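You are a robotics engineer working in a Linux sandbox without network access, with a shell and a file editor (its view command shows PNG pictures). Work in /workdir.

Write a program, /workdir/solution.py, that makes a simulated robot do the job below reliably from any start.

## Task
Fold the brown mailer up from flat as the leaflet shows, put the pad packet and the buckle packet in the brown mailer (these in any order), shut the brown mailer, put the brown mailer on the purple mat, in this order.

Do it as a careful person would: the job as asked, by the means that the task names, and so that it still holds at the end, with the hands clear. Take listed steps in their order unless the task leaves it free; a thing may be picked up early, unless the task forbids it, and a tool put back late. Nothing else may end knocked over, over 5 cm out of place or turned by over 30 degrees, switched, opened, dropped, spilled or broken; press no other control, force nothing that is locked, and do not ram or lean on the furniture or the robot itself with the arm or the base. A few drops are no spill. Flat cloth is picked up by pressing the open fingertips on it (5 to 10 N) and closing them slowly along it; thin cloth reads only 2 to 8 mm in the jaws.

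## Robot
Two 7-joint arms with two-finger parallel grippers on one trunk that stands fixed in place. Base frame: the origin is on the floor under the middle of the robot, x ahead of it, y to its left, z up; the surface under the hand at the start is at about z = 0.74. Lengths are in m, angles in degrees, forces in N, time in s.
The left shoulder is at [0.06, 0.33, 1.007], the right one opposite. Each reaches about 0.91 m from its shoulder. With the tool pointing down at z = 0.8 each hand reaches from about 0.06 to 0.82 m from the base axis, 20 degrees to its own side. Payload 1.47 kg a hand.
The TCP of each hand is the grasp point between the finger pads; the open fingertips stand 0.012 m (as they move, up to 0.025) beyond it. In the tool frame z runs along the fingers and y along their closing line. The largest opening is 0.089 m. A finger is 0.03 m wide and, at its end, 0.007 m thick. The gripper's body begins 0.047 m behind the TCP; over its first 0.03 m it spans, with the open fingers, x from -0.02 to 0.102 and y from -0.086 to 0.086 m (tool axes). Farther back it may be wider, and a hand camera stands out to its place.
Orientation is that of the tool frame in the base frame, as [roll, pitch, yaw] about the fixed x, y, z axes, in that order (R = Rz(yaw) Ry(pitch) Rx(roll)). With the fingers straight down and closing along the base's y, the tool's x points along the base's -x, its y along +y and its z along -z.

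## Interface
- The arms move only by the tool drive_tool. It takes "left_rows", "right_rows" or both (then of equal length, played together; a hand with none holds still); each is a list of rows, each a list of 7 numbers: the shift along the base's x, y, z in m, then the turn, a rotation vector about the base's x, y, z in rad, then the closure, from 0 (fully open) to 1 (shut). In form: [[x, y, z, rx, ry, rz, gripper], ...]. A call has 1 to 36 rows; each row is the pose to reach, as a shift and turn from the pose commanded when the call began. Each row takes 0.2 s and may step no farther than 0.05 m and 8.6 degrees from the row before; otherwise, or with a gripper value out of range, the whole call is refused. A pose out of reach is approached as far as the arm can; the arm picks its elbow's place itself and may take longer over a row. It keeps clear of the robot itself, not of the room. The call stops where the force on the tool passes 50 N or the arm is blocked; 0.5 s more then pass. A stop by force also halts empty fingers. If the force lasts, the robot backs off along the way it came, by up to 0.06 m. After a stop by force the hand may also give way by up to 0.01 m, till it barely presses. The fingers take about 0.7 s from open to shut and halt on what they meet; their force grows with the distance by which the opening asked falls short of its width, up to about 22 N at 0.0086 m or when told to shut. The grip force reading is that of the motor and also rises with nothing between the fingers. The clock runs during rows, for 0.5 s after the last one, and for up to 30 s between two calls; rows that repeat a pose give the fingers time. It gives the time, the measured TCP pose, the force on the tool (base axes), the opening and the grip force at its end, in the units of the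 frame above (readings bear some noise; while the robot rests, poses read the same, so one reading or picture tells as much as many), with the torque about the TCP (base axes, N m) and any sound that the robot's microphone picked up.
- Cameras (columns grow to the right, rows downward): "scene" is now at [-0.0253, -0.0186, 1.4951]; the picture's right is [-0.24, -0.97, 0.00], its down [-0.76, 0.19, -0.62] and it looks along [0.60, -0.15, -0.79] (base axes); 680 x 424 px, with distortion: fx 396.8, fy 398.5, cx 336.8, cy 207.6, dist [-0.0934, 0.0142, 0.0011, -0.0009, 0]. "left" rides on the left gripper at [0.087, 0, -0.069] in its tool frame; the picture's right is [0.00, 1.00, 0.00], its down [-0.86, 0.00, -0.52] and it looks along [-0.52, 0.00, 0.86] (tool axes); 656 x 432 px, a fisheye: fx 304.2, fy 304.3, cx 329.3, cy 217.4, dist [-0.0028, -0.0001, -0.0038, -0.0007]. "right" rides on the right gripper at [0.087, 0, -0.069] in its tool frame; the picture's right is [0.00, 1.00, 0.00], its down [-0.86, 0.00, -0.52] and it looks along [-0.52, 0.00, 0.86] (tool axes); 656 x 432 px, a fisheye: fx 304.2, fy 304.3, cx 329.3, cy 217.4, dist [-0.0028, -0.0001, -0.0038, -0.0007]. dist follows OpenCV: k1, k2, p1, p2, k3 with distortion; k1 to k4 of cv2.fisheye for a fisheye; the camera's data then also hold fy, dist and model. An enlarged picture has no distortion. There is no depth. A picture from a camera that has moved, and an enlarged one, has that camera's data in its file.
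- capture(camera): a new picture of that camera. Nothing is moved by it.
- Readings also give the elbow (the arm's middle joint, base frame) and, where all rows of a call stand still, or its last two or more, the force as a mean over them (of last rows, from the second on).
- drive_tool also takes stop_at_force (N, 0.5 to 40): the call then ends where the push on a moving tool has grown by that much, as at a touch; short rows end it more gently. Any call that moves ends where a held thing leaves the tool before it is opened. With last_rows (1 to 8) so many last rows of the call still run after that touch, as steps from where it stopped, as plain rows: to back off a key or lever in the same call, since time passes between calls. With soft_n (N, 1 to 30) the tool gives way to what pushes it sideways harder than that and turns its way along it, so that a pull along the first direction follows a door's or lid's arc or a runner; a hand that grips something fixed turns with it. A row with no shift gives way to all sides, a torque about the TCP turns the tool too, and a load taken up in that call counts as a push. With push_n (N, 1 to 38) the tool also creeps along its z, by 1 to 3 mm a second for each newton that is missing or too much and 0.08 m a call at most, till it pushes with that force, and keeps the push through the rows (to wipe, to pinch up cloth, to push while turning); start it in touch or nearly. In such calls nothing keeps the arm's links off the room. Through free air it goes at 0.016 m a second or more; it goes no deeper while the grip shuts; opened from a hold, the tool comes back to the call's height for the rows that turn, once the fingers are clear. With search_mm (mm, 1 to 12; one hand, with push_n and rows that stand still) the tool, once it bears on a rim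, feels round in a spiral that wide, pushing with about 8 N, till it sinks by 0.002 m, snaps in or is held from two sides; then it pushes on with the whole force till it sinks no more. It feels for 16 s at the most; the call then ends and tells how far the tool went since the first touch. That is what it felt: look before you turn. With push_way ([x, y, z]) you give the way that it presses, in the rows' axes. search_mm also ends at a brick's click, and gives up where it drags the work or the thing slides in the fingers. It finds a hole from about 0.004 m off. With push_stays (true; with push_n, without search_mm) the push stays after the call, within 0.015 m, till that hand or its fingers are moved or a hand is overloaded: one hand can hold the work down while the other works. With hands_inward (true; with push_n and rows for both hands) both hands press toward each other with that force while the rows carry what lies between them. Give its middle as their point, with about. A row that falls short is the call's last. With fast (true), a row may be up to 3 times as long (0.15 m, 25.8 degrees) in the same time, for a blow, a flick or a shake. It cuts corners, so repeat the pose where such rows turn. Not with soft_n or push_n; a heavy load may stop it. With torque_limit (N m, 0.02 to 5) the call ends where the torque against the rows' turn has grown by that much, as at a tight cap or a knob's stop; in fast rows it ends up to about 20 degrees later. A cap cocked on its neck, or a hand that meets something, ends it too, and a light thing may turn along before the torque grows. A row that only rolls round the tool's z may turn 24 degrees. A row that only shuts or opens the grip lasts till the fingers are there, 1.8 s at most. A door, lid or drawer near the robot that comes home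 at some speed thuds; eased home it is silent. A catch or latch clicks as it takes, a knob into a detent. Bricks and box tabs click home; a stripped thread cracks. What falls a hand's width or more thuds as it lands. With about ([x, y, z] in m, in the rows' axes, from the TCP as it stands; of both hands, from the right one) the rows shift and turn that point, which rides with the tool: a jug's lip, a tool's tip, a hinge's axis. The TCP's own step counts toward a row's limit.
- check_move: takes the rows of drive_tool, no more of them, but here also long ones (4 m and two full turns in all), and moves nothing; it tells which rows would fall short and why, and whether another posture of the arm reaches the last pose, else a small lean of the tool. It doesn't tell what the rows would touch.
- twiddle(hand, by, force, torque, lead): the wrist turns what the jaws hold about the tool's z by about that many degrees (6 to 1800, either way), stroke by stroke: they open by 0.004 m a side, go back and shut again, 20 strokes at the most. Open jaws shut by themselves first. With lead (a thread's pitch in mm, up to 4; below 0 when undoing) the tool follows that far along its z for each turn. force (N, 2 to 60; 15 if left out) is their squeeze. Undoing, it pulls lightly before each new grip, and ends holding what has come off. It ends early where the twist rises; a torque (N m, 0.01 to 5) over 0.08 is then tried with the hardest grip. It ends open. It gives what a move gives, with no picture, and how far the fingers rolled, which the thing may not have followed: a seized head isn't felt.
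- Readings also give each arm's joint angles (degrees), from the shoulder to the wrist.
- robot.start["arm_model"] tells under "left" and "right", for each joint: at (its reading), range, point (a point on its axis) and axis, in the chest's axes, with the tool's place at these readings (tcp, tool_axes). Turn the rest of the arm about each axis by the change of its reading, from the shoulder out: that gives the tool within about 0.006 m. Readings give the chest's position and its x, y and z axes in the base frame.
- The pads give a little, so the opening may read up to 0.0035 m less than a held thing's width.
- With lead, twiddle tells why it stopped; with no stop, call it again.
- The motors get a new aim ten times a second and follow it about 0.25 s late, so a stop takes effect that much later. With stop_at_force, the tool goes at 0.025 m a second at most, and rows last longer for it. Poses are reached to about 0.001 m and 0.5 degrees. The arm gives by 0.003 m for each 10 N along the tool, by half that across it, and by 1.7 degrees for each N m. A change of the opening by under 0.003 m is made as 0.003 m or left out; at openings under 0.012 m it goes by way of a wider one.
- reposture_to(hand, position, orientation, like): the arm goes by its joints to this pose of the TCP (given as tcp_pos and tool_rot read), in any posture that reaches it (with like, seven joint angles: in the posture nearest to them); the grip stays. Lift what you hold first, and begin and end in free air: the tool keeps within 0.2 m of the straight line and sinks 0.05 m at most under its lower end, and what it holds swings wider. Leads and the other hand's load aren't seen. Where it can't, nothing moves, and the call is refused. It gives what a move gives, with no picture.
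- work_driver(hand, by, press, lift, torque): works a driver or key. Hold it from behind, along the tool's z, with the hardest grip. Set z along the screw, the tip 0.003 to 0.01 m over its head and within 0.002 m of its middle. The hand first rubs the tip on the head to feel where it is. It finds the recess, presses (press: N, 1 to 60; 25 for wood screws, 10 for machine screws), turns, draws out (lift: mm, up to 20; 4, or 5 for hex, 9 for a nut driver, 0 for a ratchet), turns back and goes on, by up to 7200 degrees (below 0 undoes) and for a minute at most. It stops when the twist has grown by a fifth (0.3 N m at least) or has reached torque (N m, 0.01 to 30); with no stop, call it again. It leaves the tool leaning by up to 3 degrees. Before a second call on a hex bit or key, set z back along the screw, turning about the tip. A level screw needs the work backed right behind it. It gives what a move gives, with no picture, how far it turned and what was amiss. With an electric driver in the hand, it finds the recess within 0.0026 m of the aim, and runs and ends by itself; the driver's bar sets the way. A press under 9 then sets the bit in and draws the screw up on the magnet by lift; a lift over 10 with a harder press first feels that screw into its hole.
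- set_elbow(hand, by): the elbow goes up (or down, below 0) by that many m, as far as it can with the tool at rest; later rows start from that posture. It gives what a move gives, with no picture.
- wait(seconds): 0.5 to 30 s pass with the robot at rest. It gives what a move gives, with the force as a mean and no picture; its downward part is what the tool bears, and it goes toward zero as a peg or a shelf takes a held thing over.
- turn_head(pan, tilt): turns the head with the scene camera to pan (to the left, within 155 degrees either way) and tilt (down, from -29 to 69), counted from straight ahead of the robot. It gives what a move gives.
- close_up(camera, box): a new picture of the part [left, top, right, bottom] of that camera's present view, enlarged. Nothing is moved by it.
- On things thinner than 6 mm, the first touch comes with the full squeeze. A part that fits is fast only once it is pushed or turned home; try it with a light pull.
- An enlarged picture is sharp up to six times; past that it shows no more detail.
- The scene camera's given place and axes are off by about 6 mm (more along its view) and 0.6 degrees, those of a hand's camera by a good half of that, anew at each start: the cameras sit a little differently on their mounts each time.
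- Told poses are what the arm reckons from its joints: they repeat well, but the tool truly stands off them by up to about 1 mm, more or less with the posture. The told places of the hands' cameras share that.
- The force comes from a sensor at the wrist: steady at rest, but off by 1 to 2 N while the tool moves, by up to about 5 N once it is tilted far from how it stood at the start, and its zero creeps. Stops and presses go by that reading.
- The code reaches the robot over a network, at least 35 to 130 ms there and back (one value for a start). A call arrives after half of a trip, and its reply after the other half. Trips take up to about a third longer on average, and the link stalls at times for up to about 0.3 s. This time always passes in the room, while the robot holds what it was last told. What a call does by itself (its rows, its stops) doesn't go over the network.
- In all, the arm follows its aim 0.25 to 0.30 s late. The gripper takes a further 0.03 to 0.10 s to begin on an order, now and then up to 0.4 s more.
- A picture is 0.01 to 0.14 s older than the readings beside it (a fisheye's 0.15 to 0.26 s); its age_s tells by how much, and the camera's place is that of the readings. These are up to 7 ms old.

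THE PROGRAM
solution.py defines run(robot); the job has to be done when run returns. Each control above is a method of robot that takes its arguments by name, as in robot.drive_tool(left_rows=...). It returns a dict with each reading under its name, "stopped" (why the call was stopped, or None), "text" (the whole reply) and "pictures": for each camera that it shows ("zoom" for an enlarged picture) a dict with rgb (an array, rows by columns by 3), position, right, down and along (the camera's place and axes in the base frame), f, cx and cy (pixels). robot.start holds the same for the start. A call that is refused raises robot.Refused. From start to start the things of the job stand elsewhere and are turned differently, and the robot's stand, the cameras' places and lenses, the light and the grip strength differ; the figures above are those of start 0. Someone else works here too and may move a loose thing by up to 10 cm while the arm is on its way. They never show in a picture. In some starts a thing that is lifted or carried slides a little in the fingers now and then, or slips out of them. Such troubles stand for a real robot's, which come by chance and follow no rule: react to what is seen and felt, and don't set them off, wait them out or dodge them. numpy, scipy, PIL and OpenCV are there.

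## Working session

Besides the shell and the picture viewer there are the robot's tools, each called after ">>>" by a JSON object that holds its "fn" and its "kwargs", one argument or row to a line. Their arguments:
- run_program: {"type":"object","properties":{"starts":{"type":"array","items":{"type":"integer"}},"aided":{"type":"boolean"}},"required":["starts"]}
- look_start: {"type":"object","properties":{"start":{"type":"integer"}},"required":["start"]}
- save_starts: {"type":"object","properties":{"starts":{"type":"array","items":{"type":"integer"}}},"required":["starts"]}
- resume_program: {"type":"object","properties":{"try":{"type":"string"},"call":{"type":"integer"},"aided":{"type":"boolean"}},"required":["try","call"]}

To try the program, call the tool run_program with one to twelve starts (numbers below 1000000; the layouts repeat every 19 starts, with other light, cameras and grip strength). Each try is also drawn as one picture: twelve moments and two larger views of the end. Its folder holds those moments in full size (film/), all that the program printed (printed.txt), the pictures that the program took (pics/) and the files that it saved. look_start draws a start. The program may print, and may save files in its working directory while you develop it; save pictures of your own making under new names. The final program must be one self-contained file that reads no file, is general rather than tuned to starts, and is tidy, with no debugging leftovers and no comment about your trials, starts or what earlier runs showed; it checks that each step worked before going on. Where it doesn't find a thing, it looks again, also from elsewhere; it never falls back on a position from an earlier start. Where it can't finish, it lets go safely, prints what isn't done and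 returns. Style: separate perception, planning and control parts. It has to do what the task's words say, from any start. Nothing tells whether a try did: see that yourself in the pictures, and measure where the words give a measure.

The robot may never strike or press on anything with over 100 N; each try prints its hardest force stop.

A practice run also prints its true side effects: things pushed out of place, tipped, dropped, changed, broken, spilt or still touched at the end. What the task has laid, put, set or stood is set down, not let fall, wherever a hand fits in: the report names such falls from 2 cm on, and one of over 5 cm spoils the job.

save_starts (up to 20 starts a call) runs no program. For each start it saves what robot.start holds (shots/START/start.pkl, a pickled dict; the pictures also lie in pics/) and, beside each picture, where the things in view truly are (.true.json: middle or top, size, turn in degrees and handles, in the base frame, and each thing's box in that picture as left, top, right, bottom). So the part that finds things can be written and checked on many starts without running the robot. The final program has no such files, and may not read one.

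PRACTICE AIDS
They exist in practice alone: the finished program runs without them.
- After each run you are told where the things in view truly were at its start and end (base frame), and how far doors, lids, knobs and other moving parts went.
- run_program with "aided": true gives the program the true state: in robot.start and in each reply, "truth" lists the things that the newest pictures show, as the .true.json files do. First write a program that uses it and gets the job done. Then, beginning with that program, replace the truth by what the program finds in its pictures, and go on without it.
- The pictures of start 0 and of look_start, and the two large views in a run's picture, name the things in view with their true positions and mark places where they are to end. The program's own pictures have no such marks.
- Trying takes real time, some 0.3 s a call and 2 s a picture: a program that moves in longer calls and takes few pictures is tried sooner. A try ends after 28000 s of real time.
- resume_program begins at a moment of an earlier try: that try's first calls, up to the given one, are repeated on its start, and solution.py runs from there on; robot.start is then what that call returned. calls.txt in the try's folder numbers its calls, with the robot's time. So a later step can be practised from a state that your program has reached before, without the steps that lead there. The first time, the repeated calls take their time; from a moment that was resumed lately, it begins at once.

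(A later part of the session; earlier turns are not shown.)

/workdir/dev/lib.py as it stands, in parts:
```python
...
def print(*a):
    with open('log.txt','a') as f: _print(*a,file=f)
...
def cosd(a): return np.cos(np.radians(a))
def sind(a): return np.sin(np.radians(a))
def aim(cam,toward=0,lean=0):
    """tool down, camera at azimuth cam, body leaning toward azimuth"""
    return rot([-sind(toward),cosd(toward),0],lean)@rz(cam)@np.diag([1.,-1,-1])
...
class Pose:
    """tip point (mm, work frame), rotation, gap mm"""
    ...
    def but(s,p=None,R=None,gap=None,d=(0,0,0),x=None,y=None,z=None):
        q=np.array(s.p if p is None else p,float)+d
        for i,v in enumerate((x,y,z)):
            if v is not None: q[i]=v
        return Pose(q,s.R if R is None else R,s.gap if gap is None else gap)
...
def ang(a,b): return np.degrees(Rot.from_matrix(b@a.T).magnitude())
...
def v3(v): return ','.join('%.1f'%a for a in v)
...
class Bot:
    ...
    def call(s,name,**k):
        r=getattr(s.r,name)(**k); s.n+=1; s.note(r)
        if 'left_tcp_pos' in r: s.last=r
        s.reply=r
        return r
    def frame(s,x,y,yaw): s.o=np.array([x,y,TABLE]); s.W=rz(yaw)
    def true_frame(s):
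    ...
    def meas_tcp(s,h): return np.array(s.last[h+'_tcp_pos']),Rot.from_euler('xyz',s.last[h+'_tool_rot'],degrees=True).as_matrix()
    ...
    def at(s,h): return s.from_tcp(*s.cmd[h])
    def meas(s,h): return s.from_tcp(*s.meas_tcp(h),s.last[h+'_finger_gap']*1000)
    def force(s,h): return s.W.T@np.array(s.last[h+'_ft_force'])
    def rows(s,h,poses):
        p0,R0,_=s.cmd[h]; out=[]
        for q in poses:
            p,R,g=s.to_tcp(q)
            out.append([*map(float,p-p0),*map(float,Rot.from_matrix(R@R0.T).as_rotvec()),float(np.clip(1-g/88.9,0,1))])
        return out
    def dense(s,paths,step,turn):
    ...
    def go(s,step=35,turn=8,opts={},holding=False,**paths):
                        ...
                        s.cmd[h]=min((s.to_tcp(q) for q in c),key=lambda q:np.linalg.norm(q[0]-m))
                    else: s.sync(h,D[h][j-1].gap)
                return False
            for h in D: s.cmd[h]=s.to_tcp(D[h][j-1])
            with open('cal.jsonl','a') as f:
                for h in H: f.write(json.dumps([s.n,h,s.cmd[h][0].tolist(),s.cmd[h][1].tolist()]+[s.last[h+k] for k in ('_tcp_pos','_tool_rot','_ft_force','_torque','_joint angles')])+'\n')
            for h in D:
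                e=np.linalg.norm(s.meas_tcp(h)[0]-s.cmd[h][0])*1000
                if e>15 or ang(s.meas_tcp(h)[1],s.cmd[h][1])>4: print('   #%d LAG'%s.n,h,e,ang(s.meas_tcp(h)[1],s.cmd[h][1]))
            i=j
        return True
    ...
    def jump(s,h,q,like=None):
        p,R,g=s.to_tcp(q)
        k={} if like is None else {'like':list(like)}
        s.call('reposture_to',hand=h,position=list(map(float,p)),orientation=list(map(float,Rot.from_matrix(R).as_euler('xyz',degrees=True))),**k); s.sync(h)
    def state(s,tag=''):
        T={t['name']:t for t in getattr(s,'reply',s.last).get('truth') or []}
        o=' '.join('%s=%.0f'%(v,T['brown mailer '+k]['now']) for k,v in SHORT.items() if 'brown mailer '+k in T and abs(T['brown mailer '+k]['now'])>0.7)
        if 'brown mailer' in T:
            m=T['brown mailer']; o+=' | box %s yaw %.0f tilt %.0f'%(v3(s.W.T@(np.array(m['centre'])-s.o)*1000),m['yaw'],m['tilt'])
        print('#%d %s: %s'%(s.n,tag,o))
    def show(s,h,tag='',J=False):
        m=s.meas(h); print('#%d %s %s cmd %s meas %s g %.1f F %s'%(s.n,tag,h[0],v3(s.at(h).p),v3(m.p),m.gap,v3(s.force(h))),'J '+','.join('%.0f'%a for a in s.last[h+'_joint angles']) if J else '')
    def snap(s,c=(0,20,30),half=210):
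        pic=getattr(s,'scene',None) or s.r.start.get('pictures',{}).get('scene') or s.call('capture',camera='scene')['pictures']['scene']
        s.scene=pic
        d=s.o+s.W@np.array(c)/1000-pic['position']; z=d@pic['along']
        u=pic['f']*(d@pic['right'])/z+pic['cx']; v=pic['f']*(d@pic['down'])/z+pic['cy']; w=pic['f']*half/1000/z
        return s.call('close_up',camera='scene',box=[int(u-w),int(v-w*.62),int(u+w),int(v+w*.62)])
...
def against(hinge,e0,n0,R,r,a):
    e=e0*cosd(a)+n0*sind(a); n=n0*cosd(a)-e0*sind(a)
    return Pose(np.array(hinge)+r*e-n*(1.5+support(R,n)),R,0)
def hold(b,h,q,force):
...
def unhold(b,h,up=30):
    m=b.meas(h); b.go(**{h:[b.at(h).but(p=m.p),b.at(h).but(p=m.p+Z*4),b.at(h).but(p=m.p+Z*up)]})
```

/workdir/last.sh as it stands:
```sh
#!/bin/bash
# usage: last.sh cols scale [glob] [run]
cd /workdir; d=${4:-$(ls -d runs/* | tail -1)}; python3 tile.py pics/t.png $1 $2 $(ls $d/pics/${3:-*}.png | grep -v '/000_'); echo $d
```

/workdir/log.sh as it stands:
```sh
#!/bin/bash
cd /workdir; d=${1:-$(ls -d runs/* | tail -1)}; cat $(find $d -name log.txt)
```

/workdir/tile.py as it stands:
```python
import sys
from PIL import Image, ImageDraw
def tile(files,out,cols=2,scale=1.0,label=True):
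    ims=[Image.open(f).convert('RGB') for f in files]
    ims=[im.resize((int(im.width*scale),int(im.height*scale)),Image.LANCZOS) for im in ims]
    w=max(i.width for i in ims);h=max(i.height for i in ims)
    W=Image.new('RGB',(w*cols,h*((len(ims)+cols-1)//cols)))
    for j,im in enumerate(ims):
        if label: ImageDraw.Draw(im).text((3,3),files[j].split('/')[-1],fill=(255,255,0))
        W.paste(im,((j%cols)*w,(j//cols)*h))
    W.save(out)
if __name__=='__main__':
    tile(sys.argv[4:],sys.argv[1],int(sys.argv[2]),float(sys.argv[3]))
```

```bash
cd /workdir/dev
cat > st.py <<'E'
def pad(p,R,gap,facing):
    """pose whose pad facing that way has its tip edge at p"""
    y=R[:,1]*np.sign(R[:,1]@facing); return Pose(np.array(p,float)+y*gap/2,R,gap)
def arc(h,e0,r,a,off=1.5,n0=Z):
    return np.array(h,float)+r*(e0*cosd(a)+n0*sind(a))-off*(n0*cosd(a)-e0*sind(a))
def peel(h,e0,L,R,gap,it,up):
    def S(r,a,dz=0): return pad(arc(h,e0,r,a)+Z*dz,R,gap,-e0)
    down=[S(L+5,0,4),S(L+5,0,-1.5),S(L+5,0,-1.5),S(L,0,-1.5),S(L-it,0,-1.5),S(L-it,0,-1.5)]
    return S,down+[S(L-it,a,-1) for a in np.linspace(0,up,9)]+[S(L-it,up*.6,-1),S(L-it/2,up*.4,-1),S(L+5,up*.4,-1)]+down
def front(b):
    b.go(right=[Pose((120,-60,200),aim(a),60) for a in (-90,-180,-270,-360)])
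    b.jump('left',Pose((-50,25,120),aim(-23,157,52),88.9),like=[-14,41,35,115,50,41,-132])
    hold(b,'left',Pose((-5,24,3),aim(-23,157,52),30),28); b.true_frame()
    S,path=peel((48,-51.5,1.5),-Y,57,aim(0,-90,8),60,5.5,30)
    b.go(right=[S(62,0,60),S(62,0,8)])
    b.go(right=path,step=8); b.show('right',J=1); b.state()
    b.go(right=[S(51.5-min(a,20)*.2,a,-1) for a in range(0,41,4)]); b.show('right'); b.state()
    b.go(right=[S(47.5,a,-1) for a in range(48,97,8)]); b.show('right'); b.state()
    b.go(right=[S(47,a) for a in range(104,161,8)]); b.show('right'); b.state()
    b.call('wait',seconds=4); b.show('right'); b.show('left'); b.state(); b.snap()
    b.go(right=[S(47,a) for a in (145,125,105,85,75)]+[S(47,75,40)]); b.state('rel')
    unhold(b,'left',20)
def back(b):
    b.go(left=[b.at('left').but(z=90),Pose((-170,0,90),aim(0,180,40),70)])
    hold(b,'left',Pose((-170,0,3),aim(0,180,40),70),25); b.true_frame()
    x=-15
    S,path=peel((x,51.5,1.5),Y,208.5,aim(0,90,8),60,3.5,15)
    b.go(right=[b.at('right').but(y=100),S(213,0,60),S(213,0,8)])
    b.go(right=path,step=8); b.show('right',J=1); b.state()
    b.go(right=[S(205-min(a,30)*.25,a,-1) for a in range(0,41,2)]); b.show('right'); b.state()
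    b.go(right=[S(197.5-(a-40)*.1,a,-1) for a in range(45,101,5)]); b.show('right'); b.state()
    b.go(right=[S(192,a) for a in range(90,50,-10)]+[S(225,45),S(260,50)]); b.state('rel')
    def P(a,r,lean=10): return against((x,51.5,1.5),Y,Z,aim(0,90,lean),r,a)
    b.go(right=[P(42,260),P(36,225),P(50,198)]+[P(a,195-(a-60)*.5) for a in range(60,121,10)]); b.show('right',J=1); b.state()
    b.go(right=[P(122,150,20),P(124,50,20)],step=20); b.show('right',J=1); b.state()
    b.go(right=[P(a,48,20) for a in (130,136,142,148,154,159)]); b.show('right'); b.state()
    b.call('wait',seconds=4); b.show('right'); b.state(); b.snap()
    b.go(right=[P(124,50,20),P(122,160,20)]+[P(a,175,20) for a in (110,100,90,80)]+[P(78,240)]); b.state('rel'); b.snap()
E
cat > r.py <<'E'
def run(robot):
    b=Bot(robot); b.true_frame()
    front(b); back(b)
E
./mk st.py r.py
```

```text
(no output)
```

>>> {"fn": "run_program", "kwargs": {
  "starts": [10],
  "aided": true
}}

```text
start 10: the program ran to its end; ended at 86 s after 34 calls; force stops 0; side effects: spares box left inner is still touched; picture: runs/019_start10/film.png
truly, at the start (base frame, m): brown mailer middle [0.483, 0.019, 0.741], turned -103.0 degrees; pad packet middle [0.728, 0.32, 0.748], turned -75.0 degrees; brown mailer inside top [0.486, 0.018, 0.743], turned -103.0 degrees; buckle packet middle [0.71, 0.427, 0.748], turned -177.0 degrees; purple mat top [0.57, -0.35, 0.742], turned -90.0 degrees; brown mailer right wall top middle [0.449, -0.126, 0.741], turned to -0.0 degrees (shut 90.0, open 0.0); brown mailer right outer wall middle [0.456, -0.095, 0.741], turned to -0.0 degrees (shut 90.0, open 0.0); brown mailer right inner wall middle [0.441, -0.156, 0.741], turned to -0.0 degrees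 (shut 90.0, open 0.0); brown mailer right front ear middle [0.382, -0.068, 0.741], turned to -0.0 degrees (shut 90.0, open 0.0); brown mailer right back ear middle [0.535, -0.104, 0.741], turned to 0.0 degrees (shut 90.0, open 0.0); brown mailer front wall middle [0.405, 0.037, 0.741], turned to 0.0 degrees (shut 90.0, open 0.0); brown mailer back wall middle [0.561, 0.0, 0.741], turned to -0.0 degrees (shut 90.0, open 0.0); brown mailer right lid wing middle [0.615, -0.113, 0.741], turned to 0.0 degrees (shut 90.0, open 0.0); lamp box middle [0.46, 0.771, 0.761], turned -3.0 degrees; brown mailer lid middle [0.637, -0.017, 0.741], turned to -0.0 degrees (shut 90.0, open 0.0); pad box middle [0.46, 0.859, 0.756], turned -2.0 degrees
truly, at the end (base frame, m): brown mailer middle [0.485, 0.018, 0.742], turned -102.0 degrees; pad packet middle [0.728, 0.32, 0.748], turned -75.0 degrees; brown mailer inside top [0.489, 0.017, 0.743], turned -102.0 degrees; buckle packet middle [0.71, 0.427, 0.748], turned -177.0 degrees; purple mat top [0.57, -0.35, 0.742], turned -90.0 degrees; brown mailer left inner wall middle [0.523, 0.193, 0.741], turned to 0.3 degrees (shut 90.0, open 0.0); brown mailer left wall top middle [0.516, 0.163, 0.741], turned to -0.3 degrees (shut 90.0, open 0.0); brown mailer left outer wall middle [0.51, 0.132, 0.741], turned to -0.1 degrees (shut 90.0, open 0.0); brown mailer left front ear middle [0.449, 0.134, 0.768], turned to -15.4 degrees (shut 90.0, open 0.0); brown mailer left back ear middle [0.584, 0.106, 0.742], turned to 0.0 degrees (shut 90.0, open 0.0); brown mailer left lid wing middle [0.661, 0.08, 0.742], turned to -0.0 degrees (shut 90.0, open 0.0); brown mailer front wall middle [0.432, 0.029, 0.77], turned to 85.3 degrees (shut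 90.0, open 0.0); brown mailer back wall middle [0.563, 0.001, 0.742], turned to -0.0 degrees (shut 90.0, open 0.0); brown mailer lid middle [0.64, -0.016, 0.742], turned to -0.0 degrees (shut 90.0, open 0.0); brown mailer right front ear middle [0.404, -0.074, 0.768], turned to -15.4 degrees (shut 90.0, open 0.0); brown mailer tuck flap middle [0.713, -0.031, 0.742], turned to 0.0 degrees (shut 90.0, open 0.0)
truly, parts that move: brown mailer right wall top turns from 90 (shut) to 0 (open) degrees: -0 at the start, -0 to -0 on the way, -0 at the end; brown mailer right outer wall turns from 90 (shut) to 0 (open) degrees: -0 at the start, -0 to 0.1 on the way, 0 at the end; brown mailer right inner wall turns from 90 (shut) to 0 (open) degrees: -0 at the start, -0 to -0 on the way, -0 at the end; brown mailer right front ear turns from 90 (shut) to 0 (open) degrees: -0 at the start, -36 to -0 on the way, -15.4 at the end; brown mailer right back ear turns from 90 (shut) to 0 (open) degrees: 0 at the start, 0 to 0 on the way, 0 at the end; brown mailer front wall turns from 90 (shut) to 0 (open) degrees: 0 at the start, 0 to 148.9 on the way, 85.3 at the end; brown mailer back wall turns from 90 (shut) to 0 (open) degrees: -0 at the start, -0 to -0 on the way, -0 at the end; brown mailer right lid wing turns from 90 (shut) to 0 (open) degrees: 0 at the start, 0 to 0 on the way, 0 at the end
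```

```bash
cd /workdir; ./log.sh; ./last.sh 2 1
```

```text
frame 0.4826 0.0187 -103.18
   #7 LAG left 15.686821854863867 0.913567298975934
#7 hold l cmd -8.4,19.0,-0.7 meas -5.4,23.6,14.3 g 30.4 F -0.5,-0.4,27.7 J -15,54,39,95,21,61,-125
frame 0.4826 0.0188 -103.20
#9  r cmd 48.0,-73.3,2.7 meas 47.0,-77.3,4.4 g 61.6 F 1.7,-5.8,6.5 J 24,20,20,132,-28,28,170
#9 :  | box 0.7,0.6,1.0 yaw -103 tilt 0
#10  r cmd 48.0,-59.1,34.1 meas 48.8,-67.2,31.1 g 61.9 F 2.4,-10.4,0.7 
#10 : F=28 | box 0.5,1.5,1.0 yaw -102 tilt 0
#11  r cmd 48.0,-18.3,52.1 meas 47.4,-19.3,52.3 g 60.7 F -0.3,-2.3,1.5 
#11 : F=91 | box 0.2,2.5,1.0 yaw -102 tilt 0
#12  r cmd 48.0,21.9,23.2 meas 46.6,17.9,31.4 g 62.8 F 4.3,-7.6,15.9 
#12 : F=144 LFe=-18 RFe=-18 | box 0.2,2.5,1.0 yaw -102 tilt 0
#13  r cmd 48.0,21.9,23.2 meas 46.5,19.6,28.5 g 61.9 F 2.0,-4.6,10.3 
#13  l cmd -8.4,18.9,-0.7 meas -4.8,24.3,13.9 g 31.2 F 0.2,1.6,26.1 
#13 : F=149 LFe=-36 RFe=-36 | box 0.2,2.5,1.0 yaw -102 tilt 0
#15 rel: F=85 LFe=-15 RFe=-15 | box 0.2,2.5,1.0 yaw -102 tilt 0
   #16 (left the tool, row 3)
#22 hold l cmd -169.0,-3.1,-0.8 meas -169.8,0.7,11.2 g 72.5 F -0.9,-2.8,25.3 J -32,35,36,120,28,44,-126
frame 0.4846 0.0178 -102.17
   #23 LAG right 63.095152429520475 2.9018408521591814
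   #24 LAG right 64.04837890600805 3.001778663714869
#24  r cmd -15.0,226.8,2.7 meas -4.0,202.1,60.2 g 60.4 F 0.0,0.3,0.1 J 22,65,8,40,-4,79,129
#24 : LFe=-15 | box -0.3,0.3,2.0 yaw -102 tilt 0
   #25 LAG right 63.79782945827825 3.1017204830720515
#25  r cmd -15.0,174.0,130.5 meas -3.5,149.5,187.7 g 60.4 F 0.0,0.4,0.1 
#25 : F=85 LFe=-15 | box -0.3,0.3,2.0 yaw -102 tilt 0
   #26 LAG right 63.303286582298554 3.1017204830720515
#26  r cmd -15.0,-10.0,193.5 meas -3.5,-34.7,250.1 g 60.4 F -0.0,0.2,-0.2 
#26 : F=85 LFe=-15 RFe=-15 | box -0.3,0.3,2.0 yaw -102 tilt 0
   #27 LAG right 43.754326734868926 3.1017204830720515
#27 rel: F=85 LFe=-15 | box -0.3,0.3,2.0 yaw -102 tilt 0
   #28 LAG right 199.83095666167887 5.101035677549839
#28  r cmd -15.0,-25.7,147.4 meas -2.9,159.3,227.2 g 40.4 F 0.0,0.3,0.3 J 26,58,6,24,-2,102,131
#28 : F=85 LFe=-15 | box -0.3,0.3,2.0 yaw -102 tilt 0
   #29 LAG right 221.08897898910115 14.700341167814635
#29  r cmd -15.0,27.7,45.8 meas -1.9,158.9,226.2 g 0.0 F 0.2,0.2,0.1 J 26,58,6,24,-2,102,131
#29 : F=85 LFe=-15 | box -0.3,0.3,2.0 yaw -102 tilt 0
   #30 LAG right 220.52837013823205 14.601340362972378
#30  r cmd -15.0,7.3,20.2 meas -1.9,137.7,200.4 g 0.0 F 0.1,0.3,0.0 
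#30 : F=85 LFe=-15 | box -0.3,0.3,2.0 yaw -102 tilt 0
#31  r cmd -15.0,7.3,20.2 meas -1.8,137.9,200.6 g 0.0 F -0.1,0.3,0.1 
#31 : F=85 LFe=-15 | box -0.3,0.3,2.0 yaw -102 tilt 0
   #33 LAG right 87.1934921519427 4.901690962781345
#33 rel: F=85 LFe=-15 RFe=-15 | box -0.3,0.3,2.0 yaw -102 tilt 0
runs/019_start10
```

View /workdir/pics/t.png

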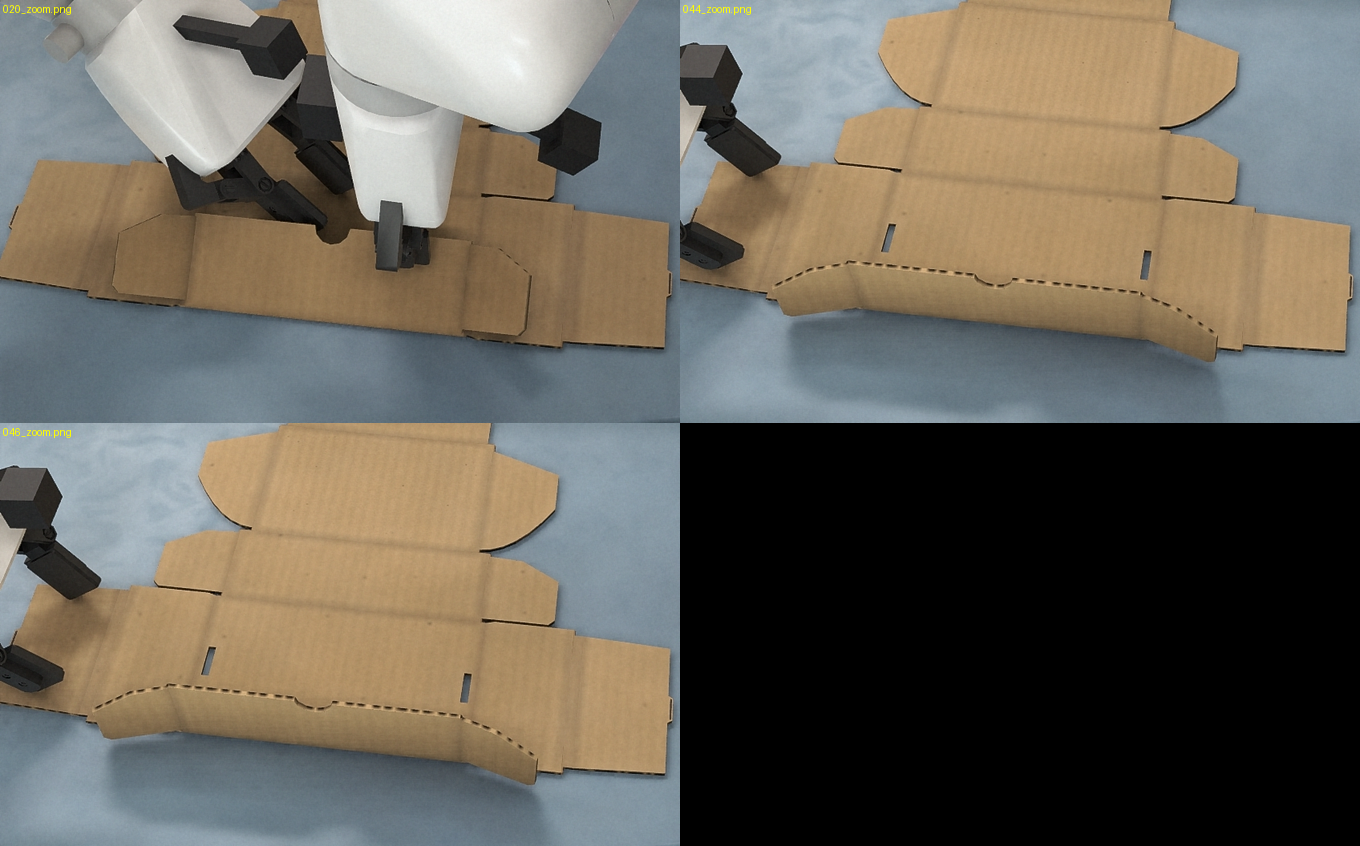

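```bash
cd /workdir; sed -n 20,26p runs/019_start10/calls.txt | cut -c1-300; python3 - <<'E'
import json
for l in open('runs/019_start10/cal.jsonl'):
    d=json.loads(l)
    if d[1]=='right' and d[0] in (12,15,17,22,23): print(d[0],[round(a,3) for a in d[2]],d[4],d[8])
E
cd dev; python3 - <<'E'
s=open('lib.py').read()
s=s.replace("""if e>15 or ang(s.meas_tcp(h)[1],s.cmd[h][1])>4: print('   #%d LAG'%s.n,h,e,ang(s.meas_tcp(h)[1],s.cmd[h][1]))""","""if e>5+np.linalg.norm(s.force(h))*.8 or ang(s.meas_tcp(h)[1],s.cmd[h][1])>4:
                    print('   #%d LAG'%s.n,h,e,ang(s.meas_tcp(h)[1],s.cmd[h][1]),[l for l in r['text'].split('\\n') if not l.startswith(('left_','right_','chest','head','truth'))][:3],s.last[h+'_joint angles']); raise RuntimeError('lag')""")
open('lib.py','w').write(s)
E
cat > r.py <<'E'
def run(robot):
    b=Bot(robot); b.true_frame()
    x=-15
    S,path=peel((x,51.5,1.5),Y,208.5,aim(0,90,8),60,3.5,15)
    b.show('right',J=1)
    D=b.dense({'right':[b.at('right').but(y=100),S(213,0,60),S(213,0,8)]},35,8)
    r=robot.check_move(right_rows=b.rows('right',D['right'])); print(r['text'][:1000]); print([k for k in r])
    b.go(right=[b.at('right').but(y=100),S(213,0,60),S(213,0,8)])
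E
./mk st.py r.py
```

```text
20 50.6 s drive_tool
21 52.3 s drive_tool
22 53.9 s drive_tool
23 56.5 s drive_tool
24 63.9 s drive_tool
25 68.8 s drive_tool
26 72.0 s drive_tool
12 [0.49, -0.032, 0.784] [0.487, -0.0302, 0.7916] [17.9, 23.6, 18.8, 120.3, -22.3, 34.4, 155.7]
15 [0.434, -0.019, 0.851] [0.4343, -0.0189, 0.8517] [20.2, 10.4, 22.0, 126.8, -16.3, 40.1, 156.8]
17 [0.434, -0.019, 0.851] [0.4346, -0.0189, 0.8513] [20.2, 10.4, 21.9, 126.8, -16.3, 40.1, 156.8]
22 [0.434, -0.019, 0.851] [0.4343, -0.019, 0.8515] [20.2, 10.4, 21.9, 126.8, -16.3, 40.1, 156.8]
23 [0.72, -0.018, 0.773] [0.6919, -0.0237, 0.829] [21.7, 73.4, 15.1, 23.6, -11.4, 87.9, 129.7]
```

>>> {"fn": "resume_program", "kwargs": {
  "try": "019_start10",
  "call": 22,
  "aided": true
}}

```text
start 10: the program crashed; ended at 57 s after 2 calls; force stops 0; side effects: spares box left inner is still touched; picture: runs/020_start10/film.png
truly, at the start (base frame, m): brown mailer middle [0.483, 0.019, 0.741], turned -103.0 degrees; pad packet middle [0.728, 0.32, 0.748], turned -75.0 degrees; brown mailer inside top [0.486, 0.018, 0.743], turned -103.0 degrees; buckle packet middle [0.71, 0.427, 0.748], turned -177.0 degrees; purple mat top [0.57, -0.35, 0.742], turned -90.0 degrees; brown mailer right wall top middle [0.449, -0.126, 0.741], turned to -0.0 degrees (shut 90.0, open 0.0); brown mailer right outer wall middle [0.456, -0.095, 0.741], turned to -0.0 degrees (shut 90.0, open 0.0); brown mailer right inner wall middle [0.441, -0.156, 0.741], turned to -0.0 degrees (shut 90.0, open 0.0); brown mailer right front ear middle [0.382, -0.068, 0.741], turned to -0.0 degrees (shut 90.0, open 0.0); brown mailer right back ear middle [0.535, -0.104, 0.741], turned to 0.0 degrees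 (shut 90.0, open 0.0); brown mailer front wall middle [0.405, 0.037, 0.741], turned to 0.0 degrees (shut 90.0, open 0.0); brown mailer back wall middle [0.561, 0.0, 0.741], turned to -0.0 degrees (shut 90.0, open 0.0); brown mailer right lid wing middle [0.615, -0.113, 0.741], turned to 0.0 degrees (shut 90.0, open 0.0); lamp box middle [0.46, 0.771, 0.761], turned -3.0 degrees; brown mailer lid middle [0.637, -0.017, 0.741], turned to -0.0 degrees (shut 90.0, open 0.0); pad box middle [0.46, 0.859, 0.756], turned -2.0 degrees
truly, at the end (base frame, m): brown mailer middle [0.485, 0.018, 0.742], turned -102.0 degrees; pad packet middle [0.728, 0.32, 0.748], turned -75.0 degrees; brown mailer inside top [0.489, 0.017, 0.743], turned -102.0 degrees; buckle packet middle [0.71, 0.427, 0.748], turned -177.0 degrees; brown mailer left inner wall middle [0.523, 0.194, 0.741], turned to 0.3 degrees (shut 90.0, open 0.0); brown mailer left wall top middle [0.516, 0.163, 0.741], turned to -0.2 degrees (shut 90.0, open 0.0); brown mailer left outer wall middle [0.509, 0.132, 0.741], turned to -0.1 degrees (shut 90.0, open 0.0); brown mailer tuck flap middle [0.713, -0.031, 0.742], turned to -0.0 degrees (shut 90.0, open 0.0); brown mailer left front ear middle [0.449, 0.134, 0.768], turned to -15.4 degrees (shut 90.0, open 0.0); brown mailer lid middle [0.64, -0.016, 0.742], turned to -0.0 degrees (shut 90.0, open 0.0); brown mailer left back ear middle [0.584, 0.106, 0.742], turned to 0.0 degrees (shut 90.0, open 0.0); brown mailer left lid wing middle [0.661, 0.08, 0.742], turned to -0.0 degrees (shut 90.0, open 0.0); brown mailer right lid wing middle [0.62, -0.111, 0.742], turned to 0.0 degrees (shut 90.0, open 0.0); brown mailer back wall middle [0.563, 0.001, 0.742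], turned to 0.0 degrees (shut 90.0, open 0.0); brown mailer front wall middle [0.432, 0.029, 0.77], turned to 85.3 degrees (shut 90.0, open 0.0); brown mailer right back ear middle [0.539, -0.104, 0.742], turned to 0.0 degrees (shut 90.0, open 0.0)
truly, parts that move: brown mailer right wall top turns from 90 (shut) to 0 (open) degrees: -0 at the start, -0 to -0 on the way, -0 at the end; brown mailer right outer wall turns from 90 (shut) to 0 (open) degrees: -0 at the start, -0 to 0.1 on the way, 0 at the end; brown mailer right inner wall turns from 90 (shut) to 0 (open) degrees: -0 at the start, -0 to -0 on the way, -0 at the end; brown mailer right front ear turns from 90 (shut) to 0 (open) degrees: -0 at the start, -36 to -0 on the way, -15.4 at the end; brown mailer right back ear turns from 90 (shut) to 0 (open) degrees: 0 at the start, 0 to 0 on the way, 0 at the end; brown mailer front wall turns from 90 (shut) to 0 (open) degrees: 0 at the start, 0 to 148.9 on the way, 85.3 at the end; brown mailer back wall turns from 90 (shut) to 0 (open) degrees: -0 at the start, -0 to -0 on the way, 0 at the end; brown mailer right lid wing turns from 90 (shut) to 0 (open) degrees: 0 at the start, 0 to 0 on the way, 0 at the end
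Traceback (most recent call last):
  File "solution.py", line 212, in run
    b.go(right=[b.at('right').but(y=100),S(213,0,60),S(213,0,8)])
    ~~~~^^^^^^^^^^^^^^^^^^^^^^^^^^^^^^^^^^^^^^^^^^^^^^^^^^^^^^^^^
  File "solution.py", line 119, in go
    print('   #%d LAG'%s.n,h,e,ang(s.meas_tcp(h)[1],s.cmd[h][1]),[l for l in r['text'].split('\n') if not l.startswith(('left_','right_','chest','head','truth'))][:3],s.last[h+'_joint angles']); raise RuntimeError('lag')
                                                                                                                                                                                                   ^^^^^^^^^^^^^^^^^^^^^^^^^
RuntimeError: lag
```

```bash
cd /workdir; ./log.sh | cut -c1-1500
```

```text
frame 0.4846 0.0178 -102.17
#0  r cmd 46.9,-38.4,90.8 meas 46.9,-38.4,90.8 g 60.4 F -0.1,0.4,0.2 J 20,10,22,127,-16,40,157
right hand would fall short: row 9, 10, 11 (row 9: the arm is stretched; short by 0.029 m and 3.0 degrees; no clear posture reaches the last pose from here; it does with the tool turned by [-6.0, -29.0, 0.0] degrees about the base axes)
['stopped', 'text', 'right hand would fall short', 'truth', 'pictures']
   #1 LAG right 63.140680932912574 2.92000123891837 ['time: 56.7', 'right hand out of reach, approached as far as the arm can: row 9 (row 9: the arm is stretched; short by 0.029 m and 3.0 degrees)', "right joints allow a turn about the tool's z of: [40.0, -310.0]"] [22.1, 74.0, 14.6, 22.4, -10.9, 88.3, 129.9]
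```

```bash
cd /workdir/dev
python3 - <<'E'
s=open('st.py').read()
i=s.index('def back(b):')
s=s[:i]+'''def drag(b,x,y,yaw):
    for k in range(8):
        b.true_frame(); cur=np.degrees(np.arctan2(b.W[1,0],b.W[0,0]))
        d=np.array([x,y])-b.o[:2]; da=yaw-cur
        if np.hypot(*d)<.005 and abs(da)<2: break
        L=Pose((-160,0,3),aim(-70),0); R=Pose((160,0,3),aim(-110),0)
        b.go(left=[L.but(z=40),L.but(z=6),L.but(z=-1)],right=[R.but(z=40),R.but(z=6),R.but(z=-1)])
        b.frame(*(b.o[:2]+1.5*d),cur+1.3*da); b.go(left=L.but(z=-1),right=R.but(z=-1),step=10,turn=4)
        b.go(left=L.but(z=40),right=R.but(z=40))
    b.go(left=L.but(z=120),right=R.but(z=120))
def back(b):
    b.go(left=[b.at('left').but(z=90),Pose((-10,-8,90),aim(-80,180,35),0)])
    hold(b,'left',Pose((-10,-8,3),aim(-80,180,35),0),22); b.true_frame()
    f=np.array([-sind(19.5),-cosd(19.5),0]); e=np.array([95,196.6,0]); R=aim(-19.5,70.5,8); h=np.array([0,51.5,1.5])
    def S(it,a,dz=0):
        p=e+f*it; return pad(arc(h+X*p[0],Y,p[1]-51.5,a)+Z*dz,R,60,f)
    down=[S(-5,0,4),S(-5,0,-1.5),S(-5,0,-1.5),S(0,0,-1.5),S(4,0,-1.5),S(4,0,-1.5)]
    b.go(right=[b.at('right').but(y=100),S(-5,0,60),S(-5,0,8)])
    b.go(right=down,step=8); b.show('right',J=1)
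    b.go(right=[S(4,a,-1) for a in np.linspace(0,18,12)]); b.show('right'); b.state()
    b.go(right=[S(4,10,-1),S(2,7,-1),S(-5,7,-1)]+down,step=8); b.state()
    b.go(right=[S(4+min(a,30)*.2,a,-1) for a in range(0,41,2)]); b.show('right'); b.state()
    b.go(right=[S(10+(a-40)*.1,a,-1) for a in range(45,96,5)]); b.show('right'); b.state(); b.snap()
    b.go(right=[S(15,a) for a in range(85,40,-10)]+[S(-10,35),S(-50,45)]); b.state('rel')
    unhold(b,'left',20)
    b.go(left=[b.at('left').but(z=90),Pose((-170,0,90),aim(0,180,40),70)])
    hold(b,'left',Pose((-170,0,3),aim(0,180,40),70),25); b.true_frame()
def back2(b):
    def P(a,r,x,R=aim(0,0,15)): return against((x,51.5,1.5),Y,Z,R,r,a)
    b.go(right=[P(36,190,98),P(30,160,98),P(45,134,98)]+[P(a,132,98) for a in range(55,126,10)]); b.show('right',J=1); b.state()
    R=aim(0,90,12); x=10
    b.go(right=[P(126,110,50,R),P(128,50,x,R)],step=20); b.show('right',J=1); b.state()
    b.go(right=[P(a,48,x,R) for a in (136,142,148,154,160,165)]); b.show('right'); b.state()
    b.call('wait',seconds=4); b.show('right'); b.state(); b.snap()
    b.go(right=[P(128,50,x,R),P(126,110,50,R)]+[P(a,132,98) for a in (120,110,100,90,80)]+[P(76,180,110)]); b.state('rel'); b.snap()
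'''
s=s.replace("range(104,161,8)","range(108,165,8)").replace("b.jump('left',Pose((-50,25,120),aim(-23,157,52),88.9),like=[-14,41,35,115,50,41,-132])","b.show('left',J=1); b.go(left=Pose((-50,25,120),aim(-23,157,52),30))")
open('st.py','w').write(s)
E
cat > r.py <<'E'
def run(robot):
    b=Bot(robot); b.true_frame()
    b.jump('left',Pose((-160,0,220),aim(-70),88.9),like=[41,-7,-11,114,0,73,-150])
    drag(b,0.475,0.04,-90)
    front(b); back(b); back2(b)
E
./mk st.py r.py
```

```text
(no output)
```

>>> {"fn": "run_program", "kwargs": {
  "starts": [10],
  "aided": true
}}

```text
start 10: the program ran to its end; ended at 113 s after 50 calls; force stops 0; side effects: spares box left inner is still touched; picture: runs/021_start10/film.png
truly, at the start (base frame, m): brown mailer middle [0.483, 0.019, 0.741], turned -103.0 degrees; pad packet middle [0.728, 0.32, 0.748], turned -75.0 degrees; brown mailer inside top [0.486, 0.018, 0.743], turned -103.0 degrees; buckle packet middle [0.71, 0.427, 0.748], turned -177.0 degrees; purple mat top [0.57, -0.35, 0.742], turned -90.0 degrees; brown mailer right wall top middle [0.449, -0.126, 0.741], turned to -0.0 degrees (shut 90.0, open 0.0); brown mailer right outer wall middle [0.456, -0.095, 0.741], turned to -0.0 degrees (shut 90.0, open 0.0); brown mailer right inner wall middle [0.441, -0.156, 0.741], turned to -0.0 degrees (shut 90.0, open 0.0); brown mailer right front ear middle [0.382, -0.068, 0.741], turned to -0.0 degrees (shut 90.0, open 0.0); brown mailer right back ear middle [0.535, -0.104, 0.741], turned to 0.0 degrees (shut 90.0, open 0.0); brown mailer front wall middle [0.405, 0.037, 0.741], turned to 0.0 degrees (shut 90.0, open 0.0); brown mailer back wall middle [0.561, 0.0, 0.741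], turned to -0.0 degrees (shut 90.0, open 0.0); brown mailer right lid wing middle [0.615, -0.113, 0.741], turned to 0.0 degrees (shut 90.0, open 0.0); lamp box middle [0.46, 0.771, 0.761], turned -3.0 degrees; brown mailer lid middle [0.637, -0.017, 0.741], turned to -0.0 degrees (shut 90.0, open 0.0); pad box middle [0.46, 0.859, 0.756], turned -2.0 degrees
truly, at the end (base frame, m): brown mailer middle [0.478, 0.039, 0.742], turned -89.0 degrees; pad packet middle [0.728, 0.32, 0.748], turned -75.0 degrees; brown mailer inside top [0.482, 0.039, 0.743], turned -89.0 degrees; buckle packet middle [0.71, 0.427, 0.748], turned -177.0 degrees; purple mat top [0.57, -0.35, 0.742], turned -90.0 degrees; brown mailer left inner wall middle [0.474, 0.218, 0.741], turned to 0.4 degrees (shut 90.0, open 0.0); brown mailer left wall top middle [0.475, 0.187, 0.741], turned to -0.3 degrees (shut 90.0, open 0.0); brown mailer left outer wall middle [0.475, 0.156, 0.741], turned to -0.0 degrees (shut 90.0, open 0.0); brown mailer left back ear middle [0.554, 0.148, 0.746], turned to 0.0 degrees (shut 90.0, open 0.0); brown mailer left front ear middle [0.397, 0.144, 0.742], turned to 0.0 degrees (shut 90.0, open 0.0); brown mailer left lid wing middle [0.63, 0.14, 0.77], turned to 0.0 degrees (shut 90.0, open 0.0); brown mailer right lid wing middle [0.635, -0.055, 0.77], turned to 1.2 degrees (shut 90.0, open 0.0); brown mailer right back ear middle [0.559, -0.067, 0.746], turned to 0.0 degrees (shut 90.0, open 0.0); brown mailer back wall middle [0.558, 0.041, 0.747], turned to 10.0 degrees (shut 90.0, open 0.0); brown mailer front wall middle [0.399, 0.037, 0.742], turned to 0.0 degrees (shut 90.0, open 0.0); brown mailer lid middle [0.632, 0.042, 0.77], turned to 11.7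 degrees (shut 90.0, open 0.0)
truly, parts that move: brown mailer right wall top turns from 90 (shut) to 0 (open) degrees: -0 at the start, -0.5 to -0 on the way, -0.3 at the end; brown mailer right outer wall turns from 90 (shut) to 0 (open) degrees: -0 at the start, -0.1 to 0.1 on the way, 0 at the end; brown mailer right inner wall turns from 90 (shut) to 0 (open) degrees: -0 at the start, -0 to 0.5 on the way, 0.3 at the end; brown mailer right front ear turns from 90 (shut) to 0 (open) degrees: -0 at the start, -0 to -0 on the way, 0 at the end; brown mailer right back ear turns from 90 (shut) to 0 (open) degrees: 0 at the start, 0 to 0 on the way, 0 at the end; brown mailer front wall turns from 90 (shut) to 0 (open) degrees: 0 at the start, 0 to 0.1 on the way, 0 at the end; brown mailer back wall turns from 90 (shut) to 0 (open) degrees: -0 at the start, -0 to 28.4 on the way, 10 at the end; brown mailer right lid wing turns from 90 (shut) to 0 (open) degrees: 0 at the start, 0 to 3.4 on the way, 1.2 at the end
```

```bash
cd /workdir; ./log.sh; ./last.sh 2 0.8
```

```text
frame 0.4826 0.0187 -103.18
frame 0.4826 0.0189 -103.24
frame 0.4770 0.0460 -89.99
frame 0.4762 0.0393 -89.90
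#10  l cmd -160.0,-0.0,120.0 meas -160.3,-0.0,119.3 g 0.0 F 0.3,0.1,0.0 J 23,-0,-6,132,0,48,-143
#15 hold l cmd -7.6,19.3,0.6 meas -5.0,24.4,14.5 g 30.4 F -0.1,-1.3,26.7 J 13,38,-1,108,60,66,-144
frame 0.4765 0.0390 -89.79
#17  r cmd 48.0,-73.3,2.7 meas 46.9,-77.0,4.3 g 61.9 F 0.1,-6.3,6.1 J 32,18,12,134,-22,25,152
#17 :  | box -0.0,0.5,1.0 yaw -89 tilt 0
#18  r cmd 48.0,-59.1,34.1 meas 47.7,-59.3,34.6 g 60.4 F -0.1,0.1,0.0 
#18 :  | box 1.0,2.5,1.0 yaw -88 tilt 0
#19  r cmd 48.0,-18.3,52.1 meas 48.2,-18.8,52.5 g 60.4 F 0.0,0.3,0.1 
#19 :  | box 1.0,2.5,1.0 yaw -88 tilt 0
#20  r cmd 48.0,23.0,20.1 meas 48.1,22.8,19.9 g 60.4 F 0.1,0.4,0.2 
#20 :  | box 1.0,2.5,1.0 yaw -88 tilt 0
#21  r cmd 48.0,23.0,20.1 meas 48.2,22.6,20.0 g 60.4 F 0.2,0.3,0.2 
#21  l cmd -8.0,19.0,0.6 meas -5.2,24.8,14.3 g 31.2 F 1.0,0.2,25.1 
#21 :  | box 1.0,2.5,1.0 yaw -88 tilt 0
#23 rel:  | box 1.0,2.5,1.0 yaw -88 tilt 0
   #24 (left the tool, row 3)
#30 hold l cmd -11.8,-12.2,-5.2 meas -9.8,-7.9,4.5 g 0.0 F -0.0,-0.9,21.1 J -37,42,58,138,0,8,-160
frame 0.4788 0.0386 -88.44
#32  r cmd 83.7,164.8,2.7 meas 84.2,166.2,4.1 g 61.2 F 0.7,4.1,0.2 J 20,56,7,65,-1,64,133
#33  r cmd 83.7,158.4,46.9 meas 84.0,158.9,47.2 g 60.7 F 0.9,3.7,-0.3 
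#33 : B=11 lid=9 Rw=3 | box -0.4,0.2,1.0 yaw -88 tilt 0
#34 :  | box -0.4,0.2,1.0 yaw -88 tilt 0
#35  r cmd 81.7,128.4,90.7 meas 84.5,132.8,94.2 g 61.6 F 1.9,6.1,2.3 
#35 : B=28 lid=15 Rw=3 | box -0.4,0.2,1.0 yaw -89 tilt 0
#36  r cmd 79.9,13.6,134.8 meas 79.6,12.5,135.4 g 60.4 F -0.1,0.3,0.0 
#36 : B=10 lid=12 | box -0.4,-0.8,1.0 yaw -89 tilt 0
#38 rel: B=10 Rw=1 | box -0.4,-0.8,1.0 yaw -89 tilt 0
#43 hold l cmd -169.9,-2.9,1.8 meas -169.5,0.5,11.7 g 72.5 F 1.0,-1.6,25.2 J -62,37,61,140,19,25,-113
frame 0.4782 0.0389 -88.77
#44  r cmd 98.0,-17.5,114.4 meas 97.8,-17.5,114.8 g 0.0 F 0.2,0.4,0.1 J 6,6,23,129,17,40,105
#44 :  | box -0.1,-0.2,2.0 yaw -89 tilt 0
#45  r cmd 10.0,24.9,44.2 meas 9.2,25.6,44.4 g 0.0 F -0.1,0.1,0.0 J 20,40,21,88,-7,64,130
#45 : B=10 lid=12 Rw=1 | box -0.1,-0.2,2.0 yaw -89 tilt 0
#46  r cmd 10.0,5.6,15.7 meas 9.1,5.4,16.3 g 0.0 F 0.0,0.3,-0.1 
#46 : B=10 lid=12 | box -0.1,-0.2,2.0 yaw -89 tilt 0
#47  r cmd 10.0,5.6,15.7 meas 9.1,5.5,16.5 g 0.0 F 0.1,0.1,-0.1 
#47 : B=10 lid=12 | box -0.1,-0.2,2.0 yaw -89 tilt 0
#49 rel: B=10 lid=12 Rw=1 | box -0.1,-0.2,2.0 yaw -89 tilt 0
runs/021_start10
```

View /workdir/pics/t.png

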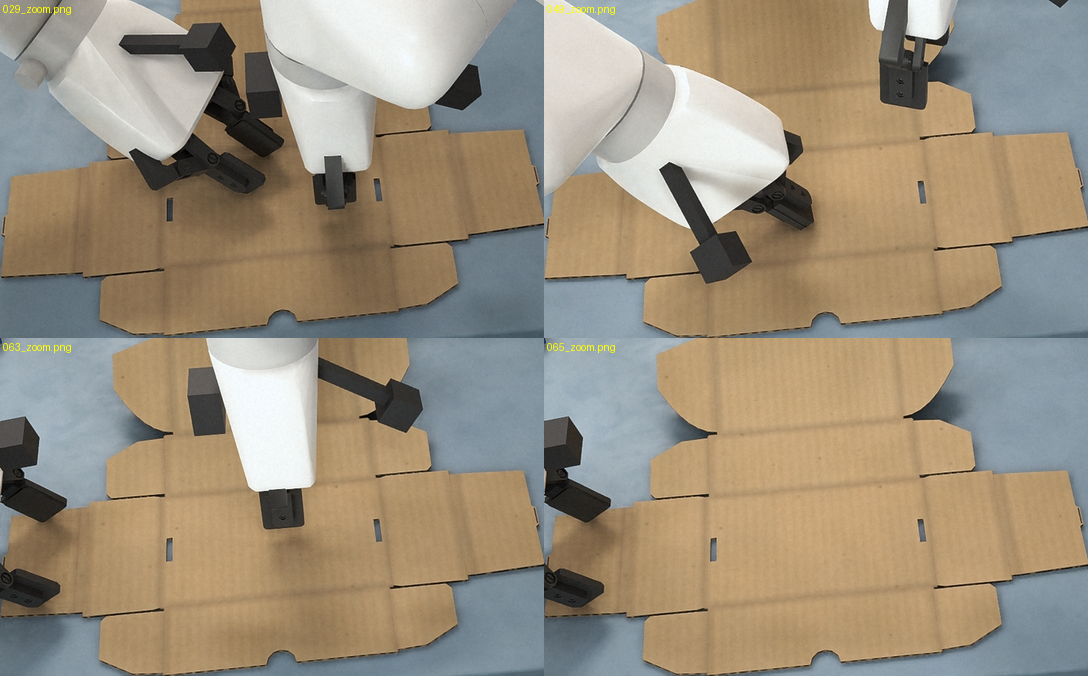

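```bash
cd /workdir/dev; cat > r.py <<'E'
def run(robot):
    b=Bot(robot); b.true_frame()
    h=(48,-51.5,1.5)
    def rep(tag):
        m=b.meas('right'); y=m.R[:,1]*np.sign(m.R[1,1]); t=m.p-y*m.gap/2
        print('  %s tip y %.2f z %.2f lean %.1f wall %.2f F %s grip %.1f'%(tag,t[1],t[2],np.degrees(np.arcsin(y[2])),57*sind(b.things['brown mailer front wall']['now']),v3(b.force('right')),b.last['right_grip_force']))
    for it,lean,gap,dzs in ((5.5,8,60,[[1],[2],[3],[4]]),(5.5,8,60,[[2,4]]),(3,8,60,[[2,4]]),(5.5,4,70,[[2,4]]),(9,4,70,[[2,4]]),(5.5,14,60,[[0,1,2,3,4]]),(5.5,8,60,[[2,4],[6],[8],[10],[13],[16]])):
        R=aim(0,-90,lean)
        def S(r,z): return pad((48,-51.5-r,z),R,gap,Y)
        print('---',it,lean,gap)
        b.go(right=[S(62,4),S(62,-1.5),S(62,-1.5),S(57,-1.5),S(57-it,-1.5),S(57-it,-1.5)],step=8); rep('in')
        for zs in dzs:
            b.go(right=[S(np.sqrt(57**2-z*z)-it,z) for z in zs]); rep(zs)
        b.go(right=[S(57-it,1),S(62,1)]); rep('rel'); b.true_frame()
E
./mk st.py r.py
```

```text
(no output)
```

>>> {"fn": "resume_program", "kwargs": {
  "try": "021_start10",
  "call": 16,
  "aided": true
}}

```text
start 10: the program ran to its end; ended at 72 s after 29 calls; force stops 0; side effects: spares box is still touched; picture: runs/022_start10/film.png
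truly, at the start (base frame, m): brown mailer middle [0.483, 0.019, 0.741], turned -103.0 degrees; pad packet middle [0.728, 0.32, 0.748], turned -75.0 degrees; brown mailer inside top [0.486, 0.018, 0.743], turned -103.0 degrees; buckle packet middle [0.71, 0.427, 0.748], turned -177.0 degrees; purple mat top [0.57, -0.35, 0.742], turned -90.0 degrees; brown mailer right wall top middle [0.449, -0.126, 0.741], turned to -0.0 degrees (shut 90.0, open 0.0); brown mailer right outer wall middle [0.456, -0.095, 0.741], turned to -0.0 degrees (shut 90.0, open 0.0); brown mailer right inner wall middle [0.441, -0.156, 0.741], turned to -0.0 degrees (shut 90.0, open 0.0); brown mailer right front ear middle [0.382, -0.068, 0.741], turned to -0.0 degrees (shut 90.0, open 0.0); brown mailer right back ear middle [0.535, -0.104, 0.741], turned to 0.0 degrees (shut 90.0, open 0.0); brown mailer front wall middle [0.405, 0.037, 0.741], turned to 0.0 degrees (shut 90.0, open 0.0); brown mailer back wall middle [0.561, 0.0, 0.741], turned to -0.0 degrees (shut 90.0, open 0.0); brown mailer right lid wing middle [0.615, -0.113, 0.741], turned to 0.0 degrees (shut 90.0, open 0.0); lamp box middle [0.46, 0.771, 0.761], turned -3.0 degrees; brown mailer lid middle [0.637, -0.017, 0.741], turned to -0.0 degrees (shut 90.0, open 0.0); pad box middle [0.46, 0.859, 0.756], turned -2.0 degrees
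truly, at the end (base frame, m): brown mailer middle [0.481, 0.039, 0.741], turned -88.0 degrees; brown mailer inside top [0.485, 0.039, 0.743], turned -88.0 degrees; buckle packet middle [0.71, 0.427, 0.748], turned -177.0 degrees; brown mailer front wall middle [0.401, 0.035, 0.741], turned to -0.0 degrees (shut 90.0, open 0.0); brown mailer back wall middle [0.561, 0.042, 0.742], turned to 0.1 degrees (shut 90.0, open 0.0); brown mailer right front ear middle [0.406, -0.072, 0.742], turned to 0.0 degrees (shut 90.0, open 0.0); brown mailer left back ear middle [0.555, 0.149, 0.742], turned to 0.0 degrees (shut 90.0, open 0.0); brown mailer left outer wall middle [0.476, 0.156, 0.742], turned to 0.5 degrees (shut 90.0, open 0.0); brown mailer right outer wall middle [0.485, -0.078, 0.742], turned to 0.2 degrees (shut 90.0, open 0.0); brown mailer left wall top middle [0.475, 0.187, 0.742], turned to -0.2 degrees (shut 90.0, open 0.0); brown mailer lid middle [0.639, 0.045, 0.742], turned to -0.1 degrees (shut 90.0, open 0.0); brown mailer right wall top middle [0.487, -0.11, 0.742], turned to -0.3 degrees (shut 90.0, open 0.0); brown mailer left front ear middle [0.398, 0.143, 0.742], turned to 0.0 degrees (shut 90.0, open 0.0); brown mailer right back ear middle [0.564, -0.065, 0.742], turned to 0.1 degrees (shut 90.0, open 0.0); brown mailer left lid wing middle [0.635, 0.143, 0.742], turned to 0.0 degrees (shut 90.0, open 0.0); brown mailer right inner wall middle [0.488, -0.141, 0.742], turned to 0.3 degrees (shut 90.0, open 0.0)
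truly, parts that move: brown mailer right wall top turns from 90 (shut) to 0 (open) degrees: -0 at the start, -0.5 to -0 on the way, -0.3 at the end; brown mailer right outer wall turns from 90 (shut) to 0 (open) degrees: -0 at the start, -0.1 to 0.2 on the way, 0.2 at the end; brown mailer right inner wall turns from 90 (shut) to 0 (open) degrees: -0 at the start, -0 to 0.5 on the way, 0.3 at the end; brown mailer right front ear turns from 90 (shut) to 0 (open) degrees: -0 at the start, -0 to -0 on the way, 0 at the end; brown mailer right back ear turns from 90 (shut) to 0 (open) degrees: 0 at the start, 0 to 0.1 on the way, 0.1 at the end; brown mailer front wall turns from 90 (shut) to 0 (open) degrees: 0 at the start, 0 to 11 on the way, -0 at the end; brown mailer back wall turns from 90 (shut) to 0 (open) degrees: -0 at the start, -0 to 0.2 on the way, 0.1 at the end; brown mailer right lid wing turns from 90 (shut) to 0 (open) degrees: 0 at the start, 0 to 0 on the way, 0 at the end
```

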